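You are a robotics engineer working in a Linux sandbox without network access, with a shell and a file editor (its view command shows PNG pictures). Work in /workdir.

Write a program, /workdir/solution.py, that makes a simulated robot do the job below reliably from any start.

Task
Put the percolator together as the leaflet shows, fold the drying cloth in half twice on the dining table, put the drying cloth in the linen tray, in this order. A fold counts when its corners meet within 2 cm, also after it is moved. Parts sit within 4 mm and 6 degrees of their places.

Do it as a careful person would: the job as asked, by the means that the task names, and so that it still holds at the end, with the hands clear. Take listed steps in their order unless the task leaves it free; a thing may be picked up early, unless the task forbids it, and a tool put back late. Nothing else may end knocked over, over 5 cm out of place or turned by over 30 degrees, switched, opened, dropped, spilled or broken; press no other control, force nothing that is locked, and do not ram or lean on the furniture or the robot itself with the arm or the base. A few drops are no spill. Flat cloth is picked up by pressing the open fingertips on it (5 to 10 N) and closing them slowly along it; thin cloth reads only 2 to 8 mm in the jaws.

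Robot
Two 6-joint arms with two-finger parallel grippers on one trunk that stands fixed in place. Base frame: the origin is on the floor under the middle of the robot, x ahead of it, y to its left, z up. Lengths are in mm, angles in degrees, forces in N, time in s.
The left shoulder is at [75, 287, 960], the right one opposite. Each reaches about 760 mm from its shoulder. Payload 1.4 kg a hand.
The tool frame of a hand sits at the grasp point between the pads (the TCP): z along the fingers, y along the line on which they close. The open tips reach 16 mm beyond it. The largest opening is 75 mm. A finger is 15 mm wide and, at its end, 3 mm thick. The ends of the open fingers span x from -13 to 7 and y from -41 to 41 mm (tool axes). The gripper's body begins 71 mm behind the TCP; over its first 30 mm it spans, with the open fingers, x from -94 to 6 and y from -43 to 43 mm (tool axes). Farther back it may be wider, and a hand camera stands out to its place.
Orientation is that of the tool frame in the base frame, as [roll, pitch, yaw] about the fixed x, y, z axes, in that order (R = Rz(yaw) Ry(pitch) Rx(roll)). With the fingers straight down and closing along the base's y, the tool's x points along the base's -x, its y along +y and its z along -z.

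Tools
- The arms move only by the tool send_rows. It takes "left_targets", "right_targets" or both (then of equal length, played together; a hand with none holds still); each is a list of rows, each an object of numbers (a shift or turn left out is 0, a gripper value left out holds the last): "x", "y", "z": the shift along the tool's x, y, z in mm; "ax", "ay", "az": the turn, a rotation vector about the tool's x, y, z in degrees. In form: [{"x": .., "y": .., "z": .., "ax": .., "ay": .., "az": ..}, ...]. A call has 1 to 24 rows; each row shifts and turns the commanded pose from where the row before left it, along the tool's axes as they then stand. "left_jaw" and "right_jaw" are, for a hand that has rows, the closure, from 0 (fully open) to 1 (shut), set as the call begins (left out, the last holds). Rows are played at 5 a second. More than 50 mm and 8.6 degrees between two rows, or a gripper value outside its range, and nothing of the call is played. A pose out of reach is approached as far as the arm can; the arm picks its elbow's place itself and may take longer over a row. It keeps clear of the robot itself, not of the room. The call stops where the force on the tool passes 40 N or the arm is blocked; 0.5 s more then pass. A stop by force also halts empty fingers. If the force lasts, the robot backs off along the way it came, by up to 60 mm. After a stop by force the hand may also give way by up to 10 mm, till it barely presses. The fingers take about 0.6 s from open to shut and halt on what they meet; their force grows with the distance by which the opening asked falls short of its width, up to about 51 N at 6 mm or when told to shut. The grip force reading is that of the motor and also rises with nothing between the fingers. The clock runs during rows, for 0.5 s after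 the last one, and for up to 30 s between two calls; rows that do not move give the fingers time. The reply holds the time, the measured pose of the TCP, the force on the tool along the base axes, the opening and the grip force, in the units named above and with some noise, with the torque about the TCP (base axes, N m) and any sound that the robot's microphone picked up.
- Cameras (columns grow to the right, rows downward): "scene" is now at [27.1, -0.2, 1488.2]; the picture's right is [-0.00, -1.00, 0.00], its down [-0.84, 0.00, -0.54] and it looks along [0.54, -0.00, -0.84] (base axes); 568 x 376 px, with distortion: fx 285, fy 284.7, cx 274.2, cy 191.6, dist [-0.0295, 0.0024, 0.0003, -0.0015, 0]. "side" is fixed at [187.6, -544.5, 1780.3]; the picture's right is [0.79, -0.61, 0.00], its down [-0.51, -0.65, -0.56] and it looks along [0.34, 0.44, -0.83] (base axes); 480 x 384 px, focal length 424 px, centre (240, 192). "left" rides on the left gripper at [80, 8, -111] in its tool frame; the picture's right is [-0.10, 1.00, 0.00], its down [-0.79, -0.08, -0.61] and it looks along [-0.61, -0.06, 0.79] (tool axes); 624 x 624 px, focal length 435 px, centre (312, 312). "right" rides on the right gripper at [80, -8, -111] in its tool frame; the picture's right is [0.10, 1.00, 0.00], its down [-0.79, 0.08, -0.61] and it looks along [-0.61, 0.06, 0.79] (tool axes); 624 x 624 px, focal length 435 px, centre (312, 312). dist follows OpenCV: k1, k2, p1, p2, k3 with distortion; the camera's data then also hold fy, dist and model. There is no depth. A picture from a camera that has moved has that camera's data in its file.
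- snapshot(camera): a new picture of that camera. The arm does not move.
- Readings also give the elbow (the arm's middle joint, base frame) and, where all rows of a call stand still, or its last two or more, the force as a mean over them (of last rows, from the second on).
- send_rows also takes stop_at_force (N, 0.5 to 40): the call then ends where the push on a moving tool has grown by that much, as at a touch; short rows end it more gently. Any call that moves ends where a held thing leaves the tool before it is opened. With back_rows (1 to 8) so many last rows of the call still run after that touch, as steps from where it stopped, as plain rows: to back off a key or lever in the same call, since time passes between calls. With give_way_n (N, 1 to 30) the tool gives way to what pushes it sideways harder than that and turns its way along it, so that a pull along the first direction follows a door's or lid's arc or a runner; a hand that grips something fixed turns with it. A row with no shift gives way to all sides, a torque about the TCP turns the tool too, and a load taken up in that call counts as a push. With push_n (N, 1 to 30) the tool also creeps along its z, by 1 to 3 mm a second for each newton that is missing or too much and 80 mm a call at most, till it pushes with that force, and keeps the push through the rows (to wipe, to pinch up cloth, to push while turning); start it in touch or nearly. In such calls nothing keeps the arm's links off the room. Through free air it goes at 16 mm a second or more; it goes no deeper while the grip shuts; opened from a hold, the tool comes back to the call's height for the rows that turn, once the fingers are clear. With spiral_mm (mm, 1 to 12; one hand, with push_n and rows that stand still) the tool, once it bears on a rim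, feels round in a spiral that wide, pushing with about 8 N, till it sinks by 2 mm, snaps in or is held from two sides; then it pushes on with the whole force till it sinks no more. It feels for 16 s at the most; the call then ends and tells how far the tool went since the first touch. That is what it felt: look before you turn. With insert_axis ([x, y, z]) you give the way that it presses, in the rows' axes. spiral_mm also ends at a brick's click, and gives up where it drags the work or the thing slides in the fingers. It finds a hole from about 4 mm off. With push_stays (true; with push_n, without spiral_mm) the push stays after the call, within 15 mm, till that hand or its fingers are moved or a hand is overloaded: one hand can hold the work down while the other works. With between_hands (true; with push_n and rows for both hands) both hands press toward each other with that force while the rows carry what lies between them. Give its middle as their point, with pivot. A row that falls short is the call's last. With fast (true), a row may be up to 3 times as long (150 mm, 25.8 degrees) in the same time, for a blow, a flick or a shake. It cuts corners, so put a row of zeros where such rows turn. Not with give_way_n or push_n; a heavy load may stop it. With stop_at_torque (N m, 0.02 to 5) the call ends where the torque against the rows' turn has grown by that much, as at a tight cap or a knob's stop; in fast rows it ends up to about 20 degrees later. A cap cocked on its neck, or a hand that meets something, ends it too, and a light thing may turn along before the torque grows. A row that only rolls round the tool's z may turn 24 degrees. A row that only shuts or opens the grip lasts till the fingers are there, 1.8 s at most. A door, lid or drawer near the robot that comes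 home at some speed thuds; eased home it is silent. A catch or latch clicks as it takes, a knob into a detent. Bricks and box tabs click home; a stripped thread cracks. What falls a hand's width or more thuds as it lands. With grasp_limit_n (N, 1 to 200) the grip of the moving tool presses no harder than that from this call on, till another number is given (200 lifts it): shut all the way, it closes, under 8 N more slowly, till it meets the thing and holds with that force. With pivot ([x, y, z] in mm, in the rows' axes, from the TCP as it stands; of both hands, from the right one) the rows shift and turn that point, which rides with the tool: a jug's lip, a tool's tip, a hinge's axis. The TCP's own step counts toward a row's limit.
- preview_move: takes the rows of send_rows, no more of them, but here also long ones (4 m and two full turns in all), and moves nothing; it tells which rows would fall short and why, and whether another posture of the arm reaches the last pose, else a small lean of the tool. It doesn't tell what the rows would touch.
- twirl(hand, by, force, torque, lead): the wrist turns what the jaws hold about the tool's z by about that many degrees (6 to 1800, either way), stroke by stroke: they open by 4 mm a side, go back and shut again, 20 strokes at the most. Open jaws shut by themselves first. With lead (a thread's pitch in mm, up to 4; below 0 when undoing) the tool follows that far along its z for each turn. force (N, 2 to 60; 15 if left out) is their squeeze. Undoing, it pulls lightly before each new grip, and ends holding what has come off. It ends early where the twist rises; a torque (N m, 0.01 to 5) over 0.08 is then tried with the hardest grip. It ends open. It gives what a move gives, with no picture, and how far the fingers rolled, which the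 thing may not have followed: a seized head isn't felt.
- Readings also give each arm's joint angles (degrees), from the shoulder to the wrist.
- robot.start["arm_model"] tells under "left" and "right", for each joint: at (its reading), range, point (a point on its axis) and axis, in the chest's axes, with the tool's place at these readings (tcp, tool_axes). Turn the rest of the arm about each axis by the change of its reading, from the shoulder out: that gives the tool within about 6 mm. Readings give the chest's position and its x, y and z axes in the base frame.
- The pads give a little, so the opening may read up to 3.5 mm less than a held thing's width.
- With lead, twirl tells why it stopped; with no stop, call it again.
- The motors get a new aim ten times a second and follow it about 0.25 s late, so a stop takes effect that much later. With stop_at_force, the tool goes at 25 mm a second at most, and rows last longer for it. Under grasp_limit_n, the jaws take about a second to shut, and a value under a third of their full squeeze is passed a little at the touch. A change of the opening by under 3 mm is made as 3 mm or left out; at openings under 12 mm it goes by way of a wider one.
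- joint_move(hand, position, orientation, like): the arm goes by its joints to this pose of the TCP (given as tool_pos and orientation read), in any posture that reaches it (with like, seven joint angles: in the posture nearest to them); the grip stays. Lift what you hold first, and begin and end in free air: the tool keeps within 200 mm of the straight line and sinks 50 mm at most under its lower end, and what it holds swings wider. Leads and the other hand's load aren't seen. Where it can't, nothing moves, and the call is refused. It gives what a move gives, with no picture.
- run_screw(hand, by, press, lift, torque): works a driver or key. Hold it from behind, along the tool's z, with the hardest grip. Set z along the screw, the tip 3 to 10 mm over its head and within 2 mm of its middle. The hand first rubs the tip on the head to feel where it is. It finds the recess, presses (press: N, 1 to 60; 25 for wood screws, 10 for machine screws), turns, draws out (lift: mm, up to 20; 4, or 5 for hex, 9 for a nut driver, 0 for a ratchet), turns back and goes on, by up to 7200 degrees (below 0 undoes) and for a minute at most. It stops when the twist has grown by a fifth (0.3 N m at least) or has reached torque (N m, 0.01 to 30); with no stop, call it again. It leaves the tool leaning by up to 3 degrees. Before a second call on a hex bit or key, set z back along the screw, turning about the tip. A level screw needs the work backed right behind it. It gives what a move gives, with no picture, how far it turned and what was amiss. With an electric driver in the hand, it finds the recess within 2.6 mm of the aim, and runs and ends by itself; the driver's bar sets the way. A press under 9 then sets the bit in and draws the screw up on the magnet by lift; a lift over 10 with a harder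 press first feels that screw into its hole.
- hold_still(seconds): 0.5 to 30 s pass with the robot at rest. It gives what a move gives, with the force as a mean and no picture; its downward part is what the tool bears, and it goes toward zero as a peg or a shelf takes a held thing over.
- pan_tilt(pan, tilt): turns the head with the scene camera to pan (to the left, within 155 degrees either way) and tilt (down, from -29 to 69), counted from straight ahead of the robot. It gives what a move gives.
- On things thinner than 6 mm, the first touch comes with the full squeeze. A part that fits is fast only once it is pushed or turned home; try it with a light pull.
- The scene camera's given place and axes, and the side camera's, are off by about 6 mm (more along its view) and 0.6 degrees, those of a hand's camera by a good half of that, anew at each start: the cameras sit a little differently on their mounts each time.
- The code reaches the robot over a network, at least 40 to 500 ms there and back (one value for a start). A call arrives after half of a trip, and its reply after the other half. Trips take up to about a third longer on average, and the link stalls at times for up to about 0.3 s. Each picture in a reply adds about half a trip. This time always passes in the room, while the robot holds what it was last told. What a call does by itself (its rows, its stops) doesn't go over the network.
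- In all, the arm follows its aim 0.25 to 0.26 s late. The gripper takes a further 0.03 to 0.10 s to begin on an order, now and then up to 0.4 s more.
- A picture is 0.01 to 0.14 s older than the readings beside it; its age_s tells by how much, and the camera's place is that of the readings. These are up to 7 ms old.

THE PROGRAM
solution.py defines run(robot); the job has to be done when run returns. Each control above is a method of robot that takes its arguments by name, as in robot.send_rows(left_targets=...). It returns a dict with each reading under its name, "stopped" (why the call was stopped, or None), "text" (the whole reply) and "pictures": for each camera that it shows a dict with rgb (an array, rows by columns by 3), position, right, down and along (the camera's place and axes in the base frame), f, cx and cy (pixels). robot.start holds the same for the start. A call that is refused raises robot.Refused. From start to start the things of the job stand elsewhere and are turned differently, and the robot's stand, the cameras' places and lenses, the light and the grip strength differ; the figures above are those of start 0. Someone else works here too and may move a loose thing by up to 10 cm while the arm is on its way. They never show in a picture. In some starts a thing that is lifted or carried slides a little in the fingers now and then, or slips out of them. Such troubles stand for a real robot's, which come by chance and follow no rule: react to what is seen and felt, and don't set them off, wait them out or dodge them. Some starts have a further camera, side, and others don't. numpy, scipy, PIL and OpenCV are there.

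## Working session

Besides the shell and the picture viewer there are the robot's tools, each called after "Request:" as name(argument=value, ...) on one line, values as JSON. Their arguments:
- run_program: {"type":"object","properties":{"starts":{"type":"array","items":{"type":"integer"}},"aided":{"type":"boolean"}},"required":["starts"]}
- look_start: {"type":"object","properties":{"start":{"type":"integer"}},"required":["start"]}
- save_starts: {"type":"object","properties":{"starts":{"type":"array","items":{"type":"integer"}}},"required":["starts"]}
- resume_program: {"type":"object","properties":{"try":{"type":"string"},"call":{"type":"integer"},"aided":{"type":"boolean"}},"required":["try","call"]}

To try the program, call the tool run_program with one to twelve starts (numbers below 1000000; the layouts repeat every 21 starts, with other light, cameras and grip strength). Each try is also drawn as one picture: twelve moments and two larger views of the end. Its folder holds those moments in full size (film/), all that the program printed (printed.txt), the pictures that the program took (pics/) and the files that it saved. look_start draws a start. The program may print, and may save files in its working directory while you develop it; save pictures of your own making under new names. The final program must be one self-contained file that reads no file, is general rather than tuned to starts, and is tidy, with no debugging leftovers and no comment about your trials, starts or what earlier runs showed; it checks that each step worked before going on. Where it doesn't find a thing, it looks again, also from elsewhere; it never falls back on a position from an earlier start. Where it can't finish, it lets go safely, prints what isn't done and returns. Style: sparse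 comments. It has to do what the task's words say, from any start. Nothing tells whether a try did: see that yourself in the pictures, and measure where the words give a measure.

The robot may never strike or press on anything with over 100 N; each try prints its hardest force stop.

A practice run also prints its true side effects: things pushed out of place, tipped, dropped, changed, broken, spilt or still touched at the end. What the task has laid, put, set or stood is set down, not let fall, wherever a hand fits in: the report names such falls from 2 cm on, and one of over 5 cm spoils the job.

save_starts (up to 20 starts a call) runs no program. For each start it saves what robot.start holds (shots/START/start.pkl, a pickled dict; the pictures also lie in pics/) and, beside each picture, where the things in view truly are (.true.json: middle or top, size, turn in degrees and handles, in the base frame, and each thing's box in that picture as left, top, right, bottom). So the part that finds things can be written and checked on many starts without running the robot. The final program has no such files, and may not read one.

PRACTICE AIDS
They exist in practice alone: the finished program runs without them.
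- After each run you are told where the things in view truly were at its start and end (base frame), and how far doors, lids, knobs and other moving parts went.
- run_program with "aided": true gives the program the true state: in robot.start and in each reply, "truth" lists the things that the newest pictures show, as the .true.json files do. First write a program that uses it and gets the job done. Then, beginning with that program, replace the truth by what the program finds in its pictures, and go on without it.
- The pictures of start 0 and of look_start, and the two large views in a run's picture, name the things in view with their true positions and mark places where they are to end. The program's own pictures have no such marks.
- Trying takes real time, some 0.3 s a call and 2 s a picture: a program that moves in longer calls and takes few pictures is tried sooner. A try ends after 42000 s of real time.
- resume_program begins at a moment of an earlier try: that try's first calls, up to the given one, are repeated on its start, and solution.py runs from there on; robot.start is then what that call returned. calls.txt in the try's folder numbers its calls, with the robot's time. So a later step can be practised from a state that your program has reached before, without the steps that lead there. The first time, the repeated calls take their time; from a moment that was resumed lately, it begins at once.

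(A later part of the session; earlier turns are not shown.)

```bash
cd /workdir && cat dev/src/f_assemble.py
```

```text
# Per part: the height of the fingertips on it and its width there; the heights of its foot over the table where it
# meets what takes it and where it is seated; what takes it, and its play there.
Step = namedtuple("Step", "grip width entry seat taker play")
STEPS = {
    "stem": Step(106.0, 9.6, 115.0, 4.0, "pot", 1.7),
    "spring": Step(6.0, 17.2, 135.0, 55.0, "stem", 0.7),
    "cup": Step(27.0, 58.0, 135.0, 75.0, "stem", 0.35),
    "plate": Step(5.5, 22.0, 135.0, 115.0, "stem", 0.35),
    "lid": Step(35.0, 29.0, 115.0, 108.0, "pot", 1.2),
    "knob": Step(10.5, 29.7, 153.6, 145.4, "lid", 0.5),
}
PITCHES = np.arange(0.0, 61.0, 5.0)
SWINGS = np.arange(-100.0, 101.0, 10.0)


def grip_place(name, foot, R):
    return foot + (STEPS[name].grip + 0.35 * jaw_gap(STEPS[name].width) * np.abs(R[..., 2:, 1])) * UP - 15 * R[..., 2]


def jaw_gap(width):
    return min(width + 20, 75)


def unrest(fall, tilt):
    """What it costs to let go of a toppled part at this tilt: upright is best, on its side will do."""
    return np.minimum(25 * np.square(tilt / fall.safe), 70 + 25 * np.square((np.abs(tilt) - fall.rests[0]) / fall.safe))


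def least_unrest(fall, leans):
    """The same for the best pitch of a hand that leans by so much against the part's axis."""
    return unrest(fall, leans[..., None] - np.arange(-35, 51, 5)).min(-1)


def held_pitch(part):
    return np.abs(PITCHES - np.arccos(-part.frame[2, 2]) / DEG).argmin()


class Assembler(Finder):
    """Stacks the parts in the pot with the right hand."""

    def effort(self, p, R, width, wanted, skip=(), table=4):
        """What it costs the right arm to pass through poses that follow each other along the first axis."""
        arm = self.right
        q, miss = arm.solve(p, R)
        gap = self.room.clearance(arm, q, width, skip, load=False, table=table).min(0)
        cramped = np.maximum(6 - np.minimum(q - arm.limits[0], arm.limits[1] - q).min((0, -1)) / DEG, 0)
        return (40 * np.square(np.maximum(1 - gap / wanted, 0)) + 100 * (gap < 2) + 200 * (miss.max(0) > 0.5)
                + 1.5 * cramped + 0.2 * np.maximum(45 - q[..., 2].min(0) / DEG, 0))

    def stances(self, name, foot, lifts, width, wanted, skip, lean=0.0):
        """For every pitch: the cost and the tool axes of the best stance to hold a part on a plumb line over foot."""
        yaws = heading(foot - self.right.base) + SWINGS
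        R = rot(level(yaws) * lean * DEG) @ facing(yaws, PITCHES[:, None])
        p = grip_place(name, foot + np.reshape(lifts, (-1, 1, 1, 1)) * UP, R)
        cost = self.effort(p, R, width, wanted, skip, 20) + 0.05 * np.abs(SWINGS) + 0.4 * abs(lean)
        return cost.min(1), R[np.arange(len(PITCHES)), cost.argmin(1)]

    def pick_stances(self, part, foot, leans=(0,)):
        skip = self.stack() + [part] if foot[2] > TABLE + 20 else [part]
        costs, axes = (np.array(column) for column in zip(*(
            self.stances(part.name, foot, (0, 15, 40), jaw_gap(STEPS[part.name].width), 14, skip, lean) for lean in leans)))
        return costs.min(0), axes[costs.argmin(0), np.arange(len(PITCHES))]

    def fit_stances(self, part):
        _, width, entry, seat, _, _ = STEPS[part.name]
        lifts = (seat + 12 * (part.name == "spring"), entry, max(entry, 135) + 22)
        return self.stances(part.name, self.parts["pot"].at(), lifts, width + 5, 6, [part] + [p for p in self.stack() if p.seated])

    def plan(self, part):
        """Tool axes for taking the part and for putting it, and the spot for a change of grip where one is needed."""
        pick_cost, pick_R = self.pick_stances(part, part.at(), (0, -12, 12, -24, 24) if part.name == "spring" else (0,))
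        fit_cost, fit_R = self.fit_stances(part)
        fit_cost = fit_cost + 0.25 * np.abs(PITCHES - 10)
        k = (pick_cost + fit_cost).argmin()
        best = pick_cost[k] + fit_cost[k] - 20, pick_R[k], fit_R[k], None
        LOG("plan", PITCHES[k], pick_cost[k], fit_cost[k])  #D
        if pick_cost[k] + fit_cost[k] > (pick_cost + 0.1 * PITCHES).min() + fit_cost.min() + 20:
            for spot in self.free_spots(part):
                spot_cost, spot_R = self.pick_stances(part, spot)
                costs = pick_cost + spot_cost + 0.1 * PITCHES + (spot_cost + fit_cost).min()
                k = costs.argmin()
                if costs[k] < best[0]:
                    best = costs[k], pick_R[k], spot_R[k], spot
                    LOG("plan staged", PITCHES[k], pick_cost[k], spot_cost[k], costs[k], spot)  #D
        if best[0] > 190:
            raise Trouble(f"the {part.name} is out of reach")
        return best[1:]

    def free_spots(self, part, count=8):
        """Bare spots of the table, between the places where things have stood."""
        spots = np.array([a + t * (b - a) for a, b in itertools.permutations(self.first_places, 2) for t in (0, 0.2, 0.4)])
        cloth = np.vstack([self.scene.cloth()[::5], [0, 0, 0]])
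        room = np.minimum(self.room.distance(spots + 15 * UP, [part]), norm(spots[:, None] - cloth).min(1) + 30)
        merit = np.minimum(room - part.shape.radius, 70) - 0.3 * np.abs(norm((spots - self.right.base)[:, :2]) - 430).clip(70)
        merit[room < part.shape.radius + 25] = -np.inf
        for _ in range(count):
            if merit.max() > -np.inf:
                spot = spots[merit.argmax()]
                merit[norm(spots - spot) < 35] = -np.inf
                yield spot

    def sight(self, part):
        """Look at a part that is about to be taken, which must still be where it was."""
        before = part.at()
        part.loosen(1.5)
        match = self.scan(self.view("right"), part).get(part.name)
        if match is not None and match < MATCH:
            part.sure = False
        if not part.sure or norm(part.at() - before) > 15:
            raise Trouble(f"the {part.name} is not where it was")

    def pick(self, part, R, width, place, **options):
        """Come at a part by the places that a function gives for each distance from it, and lift it."""
        arm = self.right
        self.jaws(arm, jaw_gap(width))
        self.travel(arm, place(42), R)
        for distance in (16, 0):
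            self.sight(part)
            if self.glide(arm, place(distance), R, 12, **options):
                part.sure = False
                raise Trouble(f"the hand met something on its way to the {part.name}")
        self.sight(part)
        self.settle(arm, place(0), R, **options)
        LOG("miss", (arm.pose()[0] - place(0)) @ rot(UP * heading(R[:, 1]) * DEG - UP * np.pi / 2))  #D
        self.jaws(arm, 0, rest=8, grasp_limit_n=25)
        LOG("width", arm.width, self.reply["right_grip_force"])  #D
        if not -4.5 < arm.width - width < 2:
            part.sure = False
            raise Trouble(f"the jaws missed the {part.name}")
        part.attach(arm)
        arm.load = part
        self.nudge(arm, 30 * UP, step=12)
        self.check(part, first=True)

    def check(self, part, first=False):
        """Measure how the part sits in the hand; tells whether the pot is where it was."""
        arm, belief = self.right, self.belief
        if arm.width < STEPS[part.name].width - 6:
            raise Trouble(f"the {part.name} slipped out")
        view, saved = self.view("right"), belief.save()
        tilts = np.array([0.7, 1] if part.name in ("spring", "knob") else [1.5, 3]) * DEG
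        for slid, spread in enumerate(([1 if first else 0.5, 0.7, 0.8, *tilts], [1.5, 1, 5, *(3 * tilts)])):
            belief.reset(part.name, part.hold, spread)
            match, hold = track(view, [part], self.covers(view))[part.name], belief[part.name].copy()
            belief.restore(saved)
            belief.reset(part.name, hold, np.zeros(5))
            if match is None or match > 0.6:
                break
        if (first or slid) and (match or 0) > MATCH:
            if slid: LOG("SLID", part.hold, hold)  #D
            part.hold = hold
        matches = self.follow_stack(view)
        SHOW(self, view, self.stack() + [part], dict(matches, **{part.name: match}))  #D
        LOG("   off", *self.offset(part), "tilt", part.pose()[1][:2, 2] / DEG, "F", arm.force[2], "hand", hold[:3], hold[3:] / DEG)  #D
        return (matches["pot"] or 0) > MATCH

    def follow_stack(self, view):
        """Fit the pot and the parts in it, which may have shifted within their play."""
        for spread in (0.3, 4.0):
            self.belief.loosen(["pot"], [spread, spread, 0, 0, 0])
            for part in (part for part in self.stack() if part.seated):
                step, shift = STEPS[part.name], 0.7 * self.belief[part.name][:2]
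                part.put(np.r_[shift, step.seat - (STEPS[step.taker].seat if step.taker in STEPS else 0)], step.play, part.carrier)
            matches = self.follow(view, self.stack())
            if matches["pot"] is None or matches["pot"] > MATCH:
                break
        return matches

    def goal(self, part, height):
        """Where on the axis of what takes this part its foot would be at this height over the table."""
        p, R = self.parts[STEPS[part.name].taker].pose()
        return p + R[:, 2] * (TABLE + height - p[2])

    def offset(self, part):
        foot = part.at()
        return (foot - self.goal(part, foot[2] - TABLE))[:2], foot[2] - TABLE

    def steer(self, part, place, hop=True, **options):
        """Bring the held part's foot to a place, upright. A hop leaves the joints' friction alike each time."""
        (foot, R), (tool, tool_R) = part.pose(), self.right.pose()
        turn = np.cross(R[:, 2], UP)
        turn *= hop and norm(turn) > 0.8 * DEG
        via = [7 * UP + 3 * tool_R[:, 1], 3 * UP, 1 * UP] if hop else []
        return self.nudge(self.right, place + rot(turn) @ (tool - foot) - tool, turn, 12, via, rest=2, **options)

    def insert(self, part, bias):
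        """Line the part up just over its seat's mouth and lower it; tells whether it went in."""
        entry, arm = STEPS[part.name].entry, self.right
        for k in range(6):
            self.steer(part, self.goal(part, entry + 2.5 + 3 * (k == 0)) + bias)
            self.check(part)
            offset, height = self.offset(part)
            if norm(offset - bias[:2]) < (0.4 if part.name == "knob" else 0.7) and height < entry + 6:
                break
        self.nudge(arm, (entry - 7 - height) * UP, step=2.5, rest=2)
        self.check(part)
        return self.offset(part)[1] < entry - 3.5

    def lower(self, part, seat):
        """Lower the held part till it bears; gives the height that it has reached."""
        height, stalls = self.offset(part)[1], 0
        while height > seat + 0.3 and stalls < 2:
            target = max(seat - 2.5, height - 25)
            centred = part.name in ("stem", "cup", "lid") and seat > 0 and height < 118 and not stalls
            place = self.parts["pot"].at() if centred else part.at()
            self.steer(part, np.r_[place[:2], TABLE + target], hop=False, stop_at_force=12)
            self.check(part)
            height, before = self.offset(part)[1], height
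            stalls += before - height < 1 or height < seat + 1.5
        return height

    def centre(self, cup):
        """By its tube, the cup draws the stem to the middle of the pot."""
        self.lower(cup, STEPS["cup"].seat + 11)
        for _ in range(4):
            shift = (self.parts["pot"].at() - cup.at()) * [1, 1, 0]
            if norm(shift) > 1.2:
                self.nudge(self.right, shift, rest=2)
                self.check(cup)

    def let_go(self, part, rise):
        self.jaws(self.right, min(STEPS[part.name].width + 7, 75), rest=5)
        self.right.load = None
        part.put(part.at() * [1, 1, 0] + TABLE * UP, 1.5)
        self.nudge(self.right, rise * UP, step=15)

    def set_down(self, part, spot, R):
        arm = self.right
        self.travel(arm, grip_place(part.name, spot + 25 * UP, R), R)
        self.check(part)
        self.steer(part, spot + 12 * UP)
        self.lower(part, 0.0)
        self.let_go(part, 42)

    def fit(self, part, R):
        arm, entry, seat = self.right, STEPS[part.name].entry, STEPS[part.name].seat
        for attempt in range(3):
            height = entry + 22 if part.name == "stem" else max(entry, 135) + 22
            self.travel(arm, grip_place(part.name, self.parts["pot"].at(height - 6 * attempt), R), R)
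            if self.check(part):
                break
            LOG("POT LOST")  #D
            self.locate(self.parts["pot"])
            cost, R = (column[held_pitch(part)] for column in self.fit_stances(part))
            if cost > 60 or attempt == 2:
                raise Trouble("the pot is not where it was")
        ahead, aside = np.cross(R[:, 1], UP), R[:, 1]
        for x, y in ((0, 0), (0, 0), (1, 0), (-1, 0), (0, 1), (0, -1), (2, 0), (-2, 0), (1, 1), (-1, -1), (1, -1), (-1, 1), (3, 0), (-3, 0)):
            LOG("try", x, y)  #D
            if self.insert(part, (0.7 if part.name == "knob" else 1.3) * (x * ahead + y * aside)):
                if part.name == "cup":
                    self.centre(part)
                if self.lower(part, seat + 13 * (part.name == "spring")) < seat + (18 if part.name == "spring" else 3):
                    self.let_go(part, max(entry - seat + 25, 40))
                    return self.confirm(part)
            self.nudge(arm, (entry + 3 - self.offset(part)[1] + np.clip(arm.p[2] - arm.aim[0][2], 0, 20)) * UP, step=12)
            self.check(part)
        raise Trouble(f"the {part.name} does not go in")

    def confirm(self, part, fallen=False):
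        """Look whether a part that was let go is on its seat."""
        part.put(np.zeros(3), 1, self.parts[STEPS[part.name].taker])
        for swing in (None, 30, -30):
            view = self.view("right") if swing is None else self.lookout(self.right, part.at(), swing, 130)
            matches = self.follow_stack(view)
            SHOW(self, view, self.stack(), matches)  #D
            if (matches[part.name] or 0) > MATCH or not (fallen or self.in_plain_sight(view, part)):
                return
        part.put(part.at() * [1, 1, 0] + TABLE * UP, 20)
        part.known = part.sure = False
        raise Trouble(f"the {part.name} has not stayed in its place")

    def take_toppled(self, part):
        """Take a toppled part across its axis, leaning toward its foot so that the hand can turn it upright."""
        fall, p = FALLS[part.name], part.spot()
        swing = (heading(part.pose()[1][:, 2]) - heading(p - self.right.base) + 90) % 180 - 90
        self.search(self.lookout(self.right, p, swing, 140), part)
        if not part.toppled:
            raise Trouble(f"the {part.name} is standing after all")
        rolls, leans = grid(np.arange(0, 360, 15), np.arange(-180, 180, 5)).reshape(-1, 2).T
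        R = part.pose()[1] @ facing(rolls, leans)
        downward = (R[:, 2, 2] < -0.45) & (np.abs(R[:, 2, 1]) < 0.55)
        R, leans = R[downward], leans[downward]
        effort = self.effort(part.at(fall.grip) - np.reshape([11, 27, 53], (3, 1, 1)) * R[..., 2], R, jaw_gap(fall.width), 6)
        k = (effort + 20 * np.abs(R[:, 2, 1]) + least_unrest(fall, leans)).argmin()
        LOG("toppled", "swing", swing, "effort", effort[k], "lean", leans[k], "roll", np.arcsin(R[k, 2, 1]) / DEG)  #D
        if effort[k] > 300:
            raise Trouble(f"the toppled {part.name} is out of reach")
        self.pick(part, R[k], fall.width, lambda back: part.at(fall.grip) - (11 + back) * R[k, :, 2], stop_at_force=12)

    def stand_up(self, part):
        """Set a toppled part down as near upright as the hand allows, or else on its side where it can be taken better."""
        arm, fall, choices = self.right, FALLS[part.name], []
        pitches, (tool, tool_R) = np.arange(-40.0, 71.0, 5.0), arm.pose()
        axis, behind = part.pose()[1][:, 2] @ tool_R, (tool - part.at(fall.grip)) @ tool_R
        tilts = pitches - np.arctan2(-axis[0], -axis[2]) / DEG
        again = (np.abs(tilts[:, None]) > 45) * least_unrest(fall, pitches - np.sign(tilts[:, None]) * fall.rests[0])
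        for spot in self.free_spots(part, 6):
            R = facing(heading(spot - arm.base) + SWINGS[:, None], pitches)
            p = spot + part.shape.depth(np.cos(tilts * DEG), fall.grip)[:, None] * UP + R @ behind
            effort = self.effort(p + np.reshape([0, 30], (2, 1, 1, 1)) * UP, R, jaw_gap(fall.width), 8)
            cost = effort + unrest(fall, tilts) + 0.5 * (effort[:, None] + again).min(-1)
            k = np.unravel_index(cost.argmin(), cost.shape)
            choices.append((cost[k], spot, p[k], R[k]))
            LOG("  spot", spot[:2], cost[k], effort[k], "swing", SWINGS[k[0]], "pitch", pitches[k[1]], "tilt", tilts[k[1]])  #D
        cost, spot, p, R = min(choices, key=lambda choice: choice[0], default=[np.inf] * 4)
        if cost > 200:
            raise Trouble(f"there is no room to set the {part.name} down")
        LOG("stand up", cost, spot, "tilt", np.arccos(R[2] @ axis) / DEG)  #D
        self.travel(arm, p + 25 * UP, R)
        self.check(part)
        if not self.glide(arm, p + 6 * UP, R, 10):
            self.settle(arm, p, R, within=1.5, stop_at_force=8)
        self.jaws(arm, jaw_gap(fall.width), rest=6)
        arm.load, part.sure = None, False
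        part.put(spot, 10)
        self.nudge(arm, -45 * R[:, 2], step=15)

    def mount(self, part):
        """Take a part to its seat, or to a spot where it can be taken better."""
        for thing in (self.parts["pot"], part):
            if not thing.sure:
                self.locate(thing)
        if part.toppled:
            self.take_toppled(part)
            return self.stand_up(part)
        pick_R, put_R, spot = self.plan(part)
        self.pick(part, pick_R, STEPS[part.name].width, lambda lift: grip_place(part.name, part.at() + lift * UP, pick_R))
        if PAR("drop", "") and part.name in PAR("drop", ""): DROP(self, part)  #D
        if spot is None:
            self.fit(part, put_R)
        else:
            self.set_down(part, spot, put_R)

    def recover(self, part):
        """After a mishap: rise clear, and end with an empty hand."""
        arm = self.right
        arm.doubt()
        part.upset = part.upset or bool(arm.load) or not part.known
        slipped = arm.load and arm.width < STEPS[part.name].width - 6
        if slipped:
            arm.load, part.sure = None, False
            part.put(part.at() * [1, 1, 0] + TABLE * UP, 20)
        elif not arm.load:
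            self.jaws(arm, max(arm.width, jaw_gap(STEPS[part.name].width)))
        self.nudge(arm, np.clip(TABLE + 180 - arm.pose()[0][2], 10, 110) * UP, step=15)
        if slipped:
            self.jaws(arm, 75)
            if norm(part.at() - self.parts["pot"].at()) < 15:
                with contextlib.suppress(Trouble):
                    self.confirm(part, fallen=True)
        if arm.load and part.toppled:
            self.stand_up(part)
        elif arm.load:
            self.locate(self.parts["pot"])
            k = held_pitch(part)
            choices = [(cost[k], R[k], spot) for spot in self.free_spots(part, 4) for cost, R in [self.pick_stances(part, spot)]]
            if choices:
                _, R, spot = min(choices, key=lambda choice: choice[0])
                self.set_down(part, spot, R)

    def assemble(self):
        for part in (self.parts[name] for name in STEPS):
            for _ in range(10):
                if not part.seated:
                    KEEP(self, part.name)  #D
                    try:
                        self.mount(part)
                    except Trouble as trouble:
                        LOG("TROUBLE", trouble)  #D
                        self.recover(part)
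            if not part.seated:
                raise Trouble(f"the {part.name} is not in its place")
            LOG("SEATED", part.name, part.at() - self.parts["pot"].at(), TRUE(part.name, "pot"))  #D
```

```bash
cd /workdir && cat dev/src/g_fold.py dev/src/y_run.py
```

```text
class Folder(Assembler):
    """Folds the cloth with both hands and lays it in the tray."""

    def reach(self, goals, step=22.0, **options):
        """Fingertips to their places, straight and in step; a hand leans where it must."""
        ends = {arm: arm.reading_for(*arm.stance(*goal)) for arm, goal in goals.items()}
        count, paths = max(len(between(arm.aim, end, step)) for arm, end in ends.items()), {}
        for arm, end in ends.items():
            p, R = map(np.array, zip(*between(arm.aim, end, step, count=count)))
            poses = [arm.aim, *zip(*arm.stance(p + 16 * R[..., 2], R, arm.chain))]
            paths[arm] = [pose for a, b in zip(poses, poses[1:]) for pose in between(a, b, 45, 8.3)]
        return self.play(paths, **options)

    def press(self, arms, drop, force):
        """Lower the fingertips by drop and press them down, without tilting the hands."""
        paths = {}
        for arm in arms:
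            (shift, turn), touch = arm.lead(-force * UP), (arm.aim[0] - drop * UP, arm.aim[1])
            paths[arm] = between(arm.aim, touch, 7) + between(touch, (touch[0] + shift, turn @ touch[1]), 20, count=3)
        self.play(paths, rest=2)

    def squeeze(self, arms, width, rest, **options):
        closures = {arm.side + "_jaw": float(1 - width / 75) for arm in arms}
        return self.play({arm: [] for arm in arms}, rest, **closures, **options)

    def outlooks(self):
        """Pictures of the whole table, from more and more places."""
        for arm in self.arms.values():
            self.park(arm)
        yield self.view("scene")
        if "side" in self.robot.start["pictures"]:
            yield self.view("side")
        for pan, tilt in ((25, 55), (-10, 50), (5, 60)):
            self.take(self.robot.pan_tilt(pan=pan, tilt=tilt))
            self.belief.loosen(["scene"], [1, 1, 1] + [0.2 * DEG] * 3)
            yield self.view("scene")

    def find_cloth(self):
        tray_seen = cloth_seen = False
        for view in self.outlooks():
            tray_seen = tray_seen or self.find_furniture(view)
            points = view.cloth()
            points = points[(np.abs(points - [450, 50, TABLE]) < [320, 480, 10]).all(1)]
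            if len(points) > 1500 and not cloth_seen:
                points = points[norm(points - np.median(points, 0)) < 290]
                middle, size, yaw = cv2.minAreaRect(np.float32(points[:, :2]))
                self.cloth.put(middle, (yaw + 90 * (size[0] > size[1]) + 90) % 180 - 90, 8)
                match = self.cloth.fit(view, self.covers(view))
                cloth_seen = (np.abs(np.sort(size) - 2 * Cloth.HALF) < 45).all()
                LOG("cloth", len(points), middle, size, match, self.belief["cloth"])  #D
            if tray_seen and cloth_seen:
                return
        raise Trouble("the tray was not found" if cloth_seen else "the cloth was not found lying flat")

    def sight_cloth(self, arm):
        """Look at the cloth, which must still be where it was."""
        view = self.view(arm.side)
        match = self.cloth.fit(view, self.covers(view))
        strays = self.cloth.strays(view, self.room.standing())
        LOG("  cloth", arm.side, match, strays, self.belief["cloth"][:2], self.belief["cloth"][2] / DEG)  #D
        SHOW(self, view, [self.cloth], {"cloth": match})  #D
        if match < 0.4 or strays > 0.02:
            raise Trouble("the cloth is not where it was")
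        return view

    def pinch_stance(self, arm):
        """How far from the middle this hand pinches the cloth, and its tool axes there."""
        p, R = self.cloth.pose()
        spans, swings, leans = grid(np.arange(156, 105, -8), np.arange(-10, 11, 5), np.arange(-15, 16, 5)).reshape(-1, 3).T
        axes = facing(heading(R[:, 1]) + swings, leans)
        tips = p - arm.mirror * spans[:, None] * R[:, 1]
        q, miss = arm.solve(tips - 16 * axes[..., 2] + np.reshape([0, 20, 45], (3, 1, 1)) * UP, axes)
        gap = self.room.clearance(arm, q, 62, table=50).min(0)
        cost = 200 * (miss.max(0) > 0.5) + 5 * np.maximum(12 - gap, 0) + 0.3 * (156 - spans) + 3.2 * np.abs(swings) + 0.5 * np.abs(leans)
        if arm.side == "left" and PAR("lean", 0): cost += 9 * np.abs(leans - PAR("lean", 0))  #D
        k = cost.argmin()
        LOG("pinch", arm.side, spans[k], swings[k], leans[k], gap[k], cost[k])  #D
        return spans[k], axes[k]

    def require_hold(self, *arms, least=1.2):
        if not all(least < arm.width < 2.7 * least for arm in arms):
            raise Trouble("the fingers do not hold the cloth")

    def pinch(self):
        """Both hands take up the cloth by its middle line."""
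        hands, cloth, stances = (self.left, self.right), self.cloth, {}

        def goals(height, ahead=2.5):
            return {arm: (cloth.at(ahead, -arm.mirror * span, height), R) for arm, (span, R) in stances.items()}

        self.squeeze(hands, 52, 2)
        self.travel(self.left, *self.left.stance(cloth.at(40, 0, 200), facing(-20, 10)))
        self.sight_cloth(self.left)
        for arm in hands:
            stances[arm] = self.pinch_stance(arm)
            self.travel(arm, *arm.stance(*goals(130)[arm]))
            self.sight_cloth(arm)
        self.reach(goals(18), 15, rest=2)
        for arm in hands:
            self.sight_cloth(arm)
        for arm in hands:
            self.settle(arm, *arm.stance(*goals(18)[arm]))
        self.press(hands, 18, 11)
        LOG("pressed", *[((arm.tip() - cloth.at(0, -arm.mirror * stances[arm][0], 0)) @ cloth.pose()[1], arm.force[2], "tilt", round(arm.pose()[1][2, 1] / DEG, 1)) for arm in hands])  #D
        for left, right in ((46, 36), (36, 21), (21, 21)):
            self.play({arm: [] for arm in hands}, 2, left_jaw=1 - left / 75, right_jaw=1 - right / 75)
        self.squeeze(hands, 0, 6, grasp_limit_n=40)
        LOG("pinched", *[(arm.tip() - goals(0)[arm][0], arm.width) for arm in hands])  #D
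        self.lean = np.arcsin(self.left.pose()[1][:, 2] @ cloth.pose()[1][:, 1]) / DEG
        flanks = [length for arm in hands for length in cloth.flanks(self.view(arm.side), arm.tip(), np.arange(4, 66))]
        CORNERS(self, "pinched", False); LOG("flanks", np.array(flanks), self.lean)  #D
        if PAR("redo", 0): _PAR["redo"] -= 1; flanks = [0]  #D
        if min(flanks) < 109 or max(flanks) > 126 or not all(1.2 < arm.width < 3.3 for arm in hands):
            self.smooth(goals)
            raise Trouble("the cloth has not risen in one ridge")

    def smooth(self, goals):
        """Undo the pinches, and draw one half of the cloth outward till it lies flat again."""
        hands, side = (self.left, self.right), -1 if self.cloth.at(0, 0, 0)[0] > 400 else 1
        for width in (21, 41, 62, 75):
            self.squeeze(hands, width, 2)
        self.reach(goals(55), 15)
        self.reach(goals(55, 90 * side), left_jaw=0.8, right_jaw=0.8)
        self.reach(goals(18, 90 * side), rest=2)
        self.press(hands, 18, 6)
        for shift, step in ((55 * side * self.cloth.pose()[1][:, 0], 8), (60 * UP, 20)):
            self.play({arm: between(arm.aim, (arm.aim[0] + shift, arm.aim[1]), step) for arm in hands})

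    def fold_once(self):
        """Lift the cloth by its middle and lay it down toward the robot. The left hand keeps its hold."""
        hands = self.left, self.right
        middle, axes = self.cloth.pose()
        holds = {arm: ((arm.tip() - middle) @ axes[:, 1] - PAR("pull", 3) * arm.mirror, axes.T @ arm.pose()[1]) for arm in hands}
        crease = np.array([max(345, self.room.leaflet.foot[0] - 300), np.clip(self.parts["pot"].at()[1] + 309, middle[1] - 10, middle[1] + 45), TABLE])
        for place, R in ((middle + 35 * UP, axes), (middle + 140 * UP, axes), (crease + [170, 0, 140], EYE),
                         (crease + [100, 0, 105], EYE), (crease + 9 * UP, EYE), (crease + 6 * UP, EYE)):
            self.reach({arm: (place + span * R[:, 1], R @ tool) for arm, (span, tool) in holds.items()}, 25)
            self.require_hold(*hands)
        self.jaws(self.right, 19, rest=5)
        self.nudge(self.right, -50 * self.right.pose()[1][:, 2])
        self.travel(self.right, np.array([250, self.right.tip()[1] - 250, 1000.0]), facing(0, 10))
        PICS(self, "strip", "left", look=False)  #D

    def turn(self):
        """The left hand lifts its end of the strip and turns it over like a page."""
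        hold = self.left.tip() * [1, 1, 0] + TABLE * UP
        for shift, yaw, pitch in (([10, 0, 100], 80, 0), ([40, 0, 175], 20, 0), ([70, -20, 180], -50, 0),
                                  ([85, -40, 175], -100, 0), ([85, -40, 183], -100, 20)):
            self.reach({self.left: (hold + shift, facing(yaw, pitch + self.lean))}, 25)
            self.require_hold(self.left)

    def find_flap(self, view, half, guess, height, yaw=0.0, within=60):
        """The free corner of the layer on top, and axes: outward across the stripes, and along them to the crease."""
        xs, ys = guess[:2, None] + [-within, within + 1]
        corner, yaw, score = self.sweep(view, np.float32(view.teal()), self.cloth.flap_marks(half, height), xs, ys, yaw + np.arange(-20, 21, 10), 0.1)
        LOG("flap", corner, yaw, score)  #D
        if score < 0.55:
            raise Trouble("the cloth does not lie as it should")
        corner, axes, match = self.cloth.fit_flap(view, self.covers(view), half, corner, yaw, height)
        SHOW(self, view, [self.cloth], {"cloth": match})  #D
        return corner, axes

    def held_corner(self):
        """Where the corner stands out of the right hand's jaws, in their plane, from the fingertips."""
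        view, (_, R), tip = self.view("left"), self.right.pose(), self.right.tip()
        offsets = grid(np.arange(-20, 70, 0.5), [0], np.arange(-60, 30, 0.5))[:, 0]
        pixels = view.project(tip + offsets @ R.T)
        teal = np.uint8((sample(np.float32(view.teal()), pixels) > 0.5) & view.shows(pixels, 0))
        points = offsets[cv2.morphologyEx(teal, cv2.MORPH_OPEN, np.ones((3, 3))) > 0]
        return points[(points @ [0.7, 0, -0.7]).argmax()] if len(points) > 200 else np.zeros(3)

    def lay(self, corner, axes, held, steps):
        """Both hands carry their end of the strip over the other end; gives the right hand's last goal."""
        yaw = heading(axes[:, 1])
        for l_place, pitch, roll, r_place, tip, turn in steps:
            R = rot(axes @ [-tip, turn, 0] * DEG) @ facing(yaw - 22, 90, -90)
            goal = corner + axes @ r_place - R @ held * [1, 1, 0], R
            self.reach({self.left: (corner + axes @ l_place, rot(-roll * DEG * axes[:, 1]) @ facing(yaw - 180, pitch + self.lean)), self.right: goal}, 20)
        return goal

    def take_corners(self, corner, axes):
        """The right hand clamps the two corners that hang from the left, and shows them to the left hand's camera."""
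        left, right, R = self.left, self.right, facing(80, 63)
        hang, place = (left.tip(), left.pose()[1]), left.tip() + [0, PAR("cy", -54), -84]
        steps = [([-70, 188, 178], 25, 10, [-15, 155, 100], 15, 55), ([-85, 180, 165], 30, 10, [-22, 150, 105], 35, 0)]
        self.jaws(right, 75)
        self.travel(right, *right.stance(place - 90 * level(80) + 10 * UP, R))
        for _ in range(3):
            self.reach({right: (place, R)}, 10)
            self.settle(right, *right.stance(place, R))
            self.jaws(right, 30, rest=2)
            self.jaws(right, 0, rest=6, grasp_limit_n=40)
            change = np.array([-10, 0, 15])
            if 1.2 < right.width < 3.2:
                self.lay(corner, axes, np.zeros(3), steps)
                held = self.held_corner()
                CORNERS(self, "held", False); LOG("held", held, right.width, *[(c + self.off - right.tip()) @ right.pose()[1] for c in _T.get("cloth", {}).get("own_corners", [])[2:]])  #D
                if 12 < held[0] < 46 and -48 < held[2] < -5:
                    return held - 0.75 * np.clip(held - [24, 0, -19], -6, 6) * [1, 0, 0]
                change = held - [27, 0, -22] if held[0] > 12 else np.array([-22, 0, 0])
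                self.lay(corner, axes, np.zeros(3), steps[:1])
                self.reach({left: hang, right: (place, R)}, 20)
            self.jaws(right, 75)
            place = place + R @ change
            self.reach({right: (place - 70 * level(80), R)}, 15)
        raise Trouble("the hanging corners could not be taken")

    def fold_again(self):
        left, right = self.left, self.right
        self.turn()
        corner, axes = self.find_flap(self.view("scene"), 1, left.tip() + [5, -200, 0], 3)
        CORNERS(self, "turned", False); LOG("lying", corner, heading(axes[:, 1]), "hang", np.mean(_T["cloth"]["own_corners"][2:], 0) + self.off - left.tip() if "cloth" in _T else "")  #D
        KEEP(self, "turned")  #D
        held, yaw = self.take_corners(corner, axes), heading(axes[:, 1])
        goal = self.lay(corner + axes @ [PAR("ax", -3.5), PAR("ay", -1), 0], axes, held,
                        [([-107, 165, 135], 28, 35, [0, 122, 112], 35, 10), ([-112, 110, 100], 28, 45, [0, 66, 88], 35, 20),
                         ([-112, 65, 50], 28, 45, [0, 20, 42], 35, 22), ([-112, 45, 22], 28, 45, [0, 0, PAR("rz", 18)], 35, 22)])
        self.require_hold(left, right)
        self.jaws(left, 20, rest=5)
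        self.nudge(left, axes @ [-15, 0, 30], step=15)
        self.reach({left: (corner + axes @ [-40, 150, 150], facing(yaw - 180, 0))}, left_jaw=0.0)
        self.settle(right, *right.stance(*goal), within=1.5, tries=2)
        PICS(self, "left off", "left", look=False)  #D
        self.jaws(right, 12, rest=5)
        self.nudge(right, 3 * UP - 36 * level(yaw - 23), step=8)
        LOG("gap", self.room.clearance(right, right.q, table=50), corner - self.parts["pot"].at())  #D
        self.reach({right: (right.tip() + 20 * UP, right.pose()[1])})
        LOG("gap", self.room.clearance(right, right.q, table=50))  #D
        self.reach({right: (corner + axes @ [-40, -10, 90], facing(60, 50, -45))})
        self.flap = corner, axes

    def measure_pack(self):
        """Check the folded cloth from above; gives the length from its corners to the second crease."""
        arm, (corner, axes) = self.left, self.flap
        for _ in range(3):
            if norm(arm.tip() - corner - axes @ [-40, 150, 150]) > 15:
                self.travel(arm, *arm.stance(corner + axes @ [-40, 150, 150], facing(heading(axes[:, 1]) - 180, 0)))
            view = self.view("left")
            points = (view.cloth(TABLE + 6) - corner) @ axes
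            points = points[norm(points - [-70, 95, 0]) < 260]
            if len(points) < 2000:
                raise Trouble("the folded cloth is not where it was")
            shift = axes @ [np.percentile(points[:, 0], 99.5), np.percentile(points[:, 1], 0.5) + 5, 0]
            corner = corner + shift
            LOG("pack shift", shift)  #D
            if norm(shift) < 35:
                break
        self.flap = corner, axes = self.find_flap(view, -1, corner, 7, heading(axes[:, 0]), 12)
        across, along, _ = ((view.cloth(TABLE + 6) - corner) @ axes).T
        band = along[(np.abs(across + 35) < 30) & (np.abs(along - 100) < 160)]
        first, length = np.percentile(band, [0.2, 99.8])
        CORNERS(self, "folded", False); LOG("length", first, length, np.percentile(across[np.abs(along - 20) < 40], [0.2, 99.8]), heading(axes[:, 1]))  #D
        if first < -30 or not 165 < length < 212:
            raise Trouble("the corners of the cloth do not meet")
        return length

    def overlap(self):
        """How far the cloth reaches in between the left hand's fingers."""
        view, offsets = self.view("left"), grid([-35], np.arange(-26, 26, 0.5), np.arange(-75, 20, 0.5))[0]
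        teal = sample(np.float32(view.teal()), view.project(self.left.tip() + offsets @ self.left.pose()[1].T)) > 0.5
        return np.max(-offsets[cv2.morphologyEx(np.uint8(teal), cv2.MORPH_OPEN, np.ones((5, 5))) > 0, 2], initial=0)

    def scoop(self):
        """The right hand pins the cloth while the left slices a finger under the second crease and shuts on it."""
        left, right, length = self.left, self.right, self.measure_pack()
        corner, axes = self.flap
        edge, yaw = corner + axes @ [-PAR("b", 35), length, 0], heading(axes[:, 1]) - 180

        def lower_tip(depth, height, side=0, width=55):
            """The flattest stance that is clear of the tray, with the lower fingertip this far under the crease."""
            R = facing(yaw, np.arange(60.0, 44.0, -3.0), -90)
            tips = edge + axes @ [side, -depth, height] + width / 2 * R[..., 1] * np.sign(R[:, 2:, 1])
            k = np.argmax(np.r_[self.room.clearance(left, left.solve(tips - 16 * R[..., 2], R)[0], width, table=30)[:-1] > 4, True])
            return tips[k], R[k]

        start = [lower_tip(-12, height) for height in (8, 0)]
        self.jaws(left, 55, rest=1)
        self.travel(left, *left.stance(start[1][0] + 50 * UP, start[1][1]))
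        pin = edge + axes @ [PAR("pb", -25), -PAR("pa", 92), 24], facing(70, 45, -90)
        self.jaws(right, 0, rest=1)
        self.travel(right, *right.stance(pin[0] + 20 * UP, pin[1]))
        self.reach({right: pin, left: start[0]}, 10)
        self.settle(right, *right.stance(*pin), within=2, tries=2)
        self.press([right], 16, PAR("pin", 6))
        for extra in (0, 5, -4, 9):
            depth = PAR("d", 44) + extra
            self.reach({left: lower_tip(-12, -5)}, 4)
            for k, reached in enumerate(np.linspace(4, depth, PAR("n", 5))):
                self.reach({left: lower_tip(reached, -5, -45 * (k % 2))}, 6)
            overlap = self.overlap()
            CORNERS(self, "scooped", False); LOG("  at", overlap, (left.tip() - lower_tip(depth, 0)[0]) @ axes, left.force, (right.tip() - corner) @ axes, right.force, np.arccos(-left.pose()[1][2, 2]) / DEG)  #D
            if overlap > PAR("least", 30):
                for width in (32, 24, 16, 8, 3):
                    self.reach({left: lower_tip(depth - 4 + PAR("creep", 0.25) * (55 - width), PAR("rise", 0.55) * (55 - width) - 5, 0, width)}, 30,
                               left_jaw=1 - width / 75 if width > 3 else 1.0, grasp_limit_n=40)
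                self.jaws(left, 0, rest=4)
                PICS(self, "gripped", "left", look=False); LOG("  grip", left.width)  #D
                if 3.2 < left.width < 8.6:
                    break
            self.reach({left: lower_tip(depth - 15, 12)}, 10, left_jaw=1 - 55 / 75)
            self.reach({left: start[0]}, 10)
        self.nudge(right, axes @ [0, -20, 60], step=15)
        self.require_hold(left, least=3.2)
        self.park(right)
        self.reach({left: (left.tip() * [1, 1, 0] + (TABLE + 70) * UP, facing(yaw, 55, -90))})
        PICS(self, "lifted", "scene", look=False)  #D
        self.require_hold(left, least=3.2)

    def in_tray(self, ahead, aside, height, yaw, pitch, spin=-90):
        """A goal for the fingertips that counts from the middle of the tray, ahead along its length."""
        middle, axes = self.room.tray.pose()
        turn = (heading(axes[:, 0]) + 90) % 180 - 90
        return middle + rot(UP * turn * DEG) @ [ahead, aside, height], facing(turn + yaw, pitch, spin)

    def carry(self):
        """Draw the cloth over the rim and round into the tray, its corners trailing."""
        arm = self.left
        self.reach({arm: (self.in_tray(PAR("u2", -15), -110, 100, 0, 0)[0], facing(heading(arm.pose()[1][:, 2]), 50, -90))})
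        way = (25, -50, 85, -75, 45), (20, 0, 55, -60, 45), (-5, 38, 45, -35, 45), (-40, 54, 25, 0, 45)
        for _ in range(2):
            for goal in way:
                self.require_hold(arm, least=3.2)
                self.reach({arm: self.in_tray(*goal)})
            if not self.tray_has_moved():
                break
            LOG("TROUBLE tray moved")  #D
            self.nudge(arm, 45 * UP)
        self.put_down()

    def put_down(self):
        """The upper finger pins the cloth to the tray's floor while the lower one swings out from under it."""
        arm = self.left
        for width, pitch, height in ((0, 30, 13), (12, 15, 12), (22, 4, 10), (34, 0, 10), (46, 0, 10), (58, 0, 10)):
            self.reach({arm: self.in_tray(PAR("u", -52) - width / 2, PAR("v", 54), height, PAR("yaw", 4), pitch)}, 10, left_jaw=1 - width / 75)
            LOG("  down", (arm.tip() - self.room.tray.pose()[0]) @ self.in_tray(0, 0, 0, 0, 180, 0)[1], arm.force, arm.width)  #D
        self.nudge(arm, 70 * UP, step=12)
        self.reach({arm: self.in_tray(-50, 0, 160, 0, 0, 0)}, left_jaw=0.0)
        C = PICS(self, "RESULT", "left", look=False); LOG("in tray", (C.mean(0) + self.off - self.room.tray.pose()[0]) @ self.in_tray(0, 0, 0, 0, 180, 0)[1] if C is not None else "", _T.get("cloth", {}).get("top_z"))  #D

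    def check_stowed(self):
        for view in self.outlooks():
            if self.find_tray(view):
                middle, axes = self.room.tray.pose()
                points = (view.cloth(TABLE + 15, self.room.standing()) - middle) @ axes
                beyond = (np.abs(points[:, :2]) - Tray.HALF).max(1)
                LOG("stowed", np.sum(beyond < 0), np.sum((beyond > 0) & (beyond < 120)), np.percentile(beyond[beyond < 120], [98, 99.5]), self.follow_stack(view))  #D
                if np.sum(beyond < 0) > 300 + 20 * np.sum((beyond > 5) & (beyond < 120)):
                    return
        raise Trouble("the cloth was not seen lying in the tray")

    def release_cloth(self):
        """Bring down what the fingers hold of the cloth, open them and draw them away."""
        holding = [arm for arm in self.arms.values() if 1.2 < arm.width < 13 and not arm.load]
        if holding:
            drop = min(arm.tip()[2] - TABLE - 18 - 30 * (self.room.distance(arm.tip() * [1, 1, 0] + (TABLE + 20) * UP) < 40) for arm in holding)
            if drop > 12:
                self.play({arm: between(arm.aim, (arm.aim[0] - drop * UP, arm.aim[1]), 20) for arm in holding}, stop_at_force=15)
        for arm in self.arms.values():
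            if arm in holding:
                self.jaws(arm, 62 if arm.pose()[1][2, 2] < -0.9 else 20, rest=5)
            if arm in holding or arm.tip()[2] < TABLE + 60:
                self.nudge(arm, 20 * UP - 35 * arm.pose()[1][:, 2], step=15)
                self.nudge(arm, 40 * UP)

    def fold(self):
        for left_over in range(4, -1, -1):
            self.find_cloth()
            self.off = (self.cloth.at(0, 0, 0) - np.mean(_T["cloth"]["own_corners"], 0)) * [1, 1, 0] if "cloth" in _T else 0; C0 = np.mean(_T["cloth"]["own_corners"], 0) if "cloth" in _T else 0; KEEP(self, "flat")  #D
            try:
                self.pinch()
                self.off = (self.cloth.at(0, 0, 0) - C0) * [1, 1, 0]  #D
                self.fold_once()
                break
            except Trouble as trouble:
                LOG("TROUBLE", trouble)  #D
                if not left_over:
                    raise trouble
                self.release_cloth()
        if PAR("stop", 0) == 1: raise Trouble("stop")  #D
        self.fold_again()
        KEEP(self, "folded")  #D

    def stow(self):
        self.park(self.left)
        self.find_tray(self.view("scene"))
        self.scoop()
        KEEP(self, "scooped")  #D
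        self.carry()
        self.check_stowed()


class Job(Folder):
    """The whole job, step by step."""

    def build(self):
        self.survey()
        if PAR("fake", 0): self.parts["lid"].put([0, 0, 108], 1, self.parts["pot"]); self.parts["knob"].put([0, 0, 37.4], 1, self.parts["lid"]); return  #D
        self.assemble()
        KEEP(self, "assembled")  #D

    def withdraw(self):
        """Set down what the hands hold and take them clear."""
        if self.right.load:
            self.recover(self.right.load)
        self.release_cloth()
        for arm in self.arms.values():
            self.park(arm)


def run(robot):
    NOTE(robot.start); _LOG[2] = 0; NEXTPAR(robot)  #D
    job = Job(robot)
    steps = [(job.build, "put the percolator together"), (job.fold, "fold the cloth twice"), (job.stow, "put the cloth in the tray")]
    try:
        while steps:
            steps[0][0]()
            steps.pop(0)
        print("Done.")
    except (Trouble, robot.Refused) as trouble:
        LOG("GAVE UP", trouble)  #D
        print(f"Stopped: {trouble}. Not done: {'; '.join(words for _, words in steps)}.")
    try:
        job.withdraw()
    except (Trouble, robot.Refused) as trouble:
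        print(f"The hands could not be parked: {trouble}.")
```

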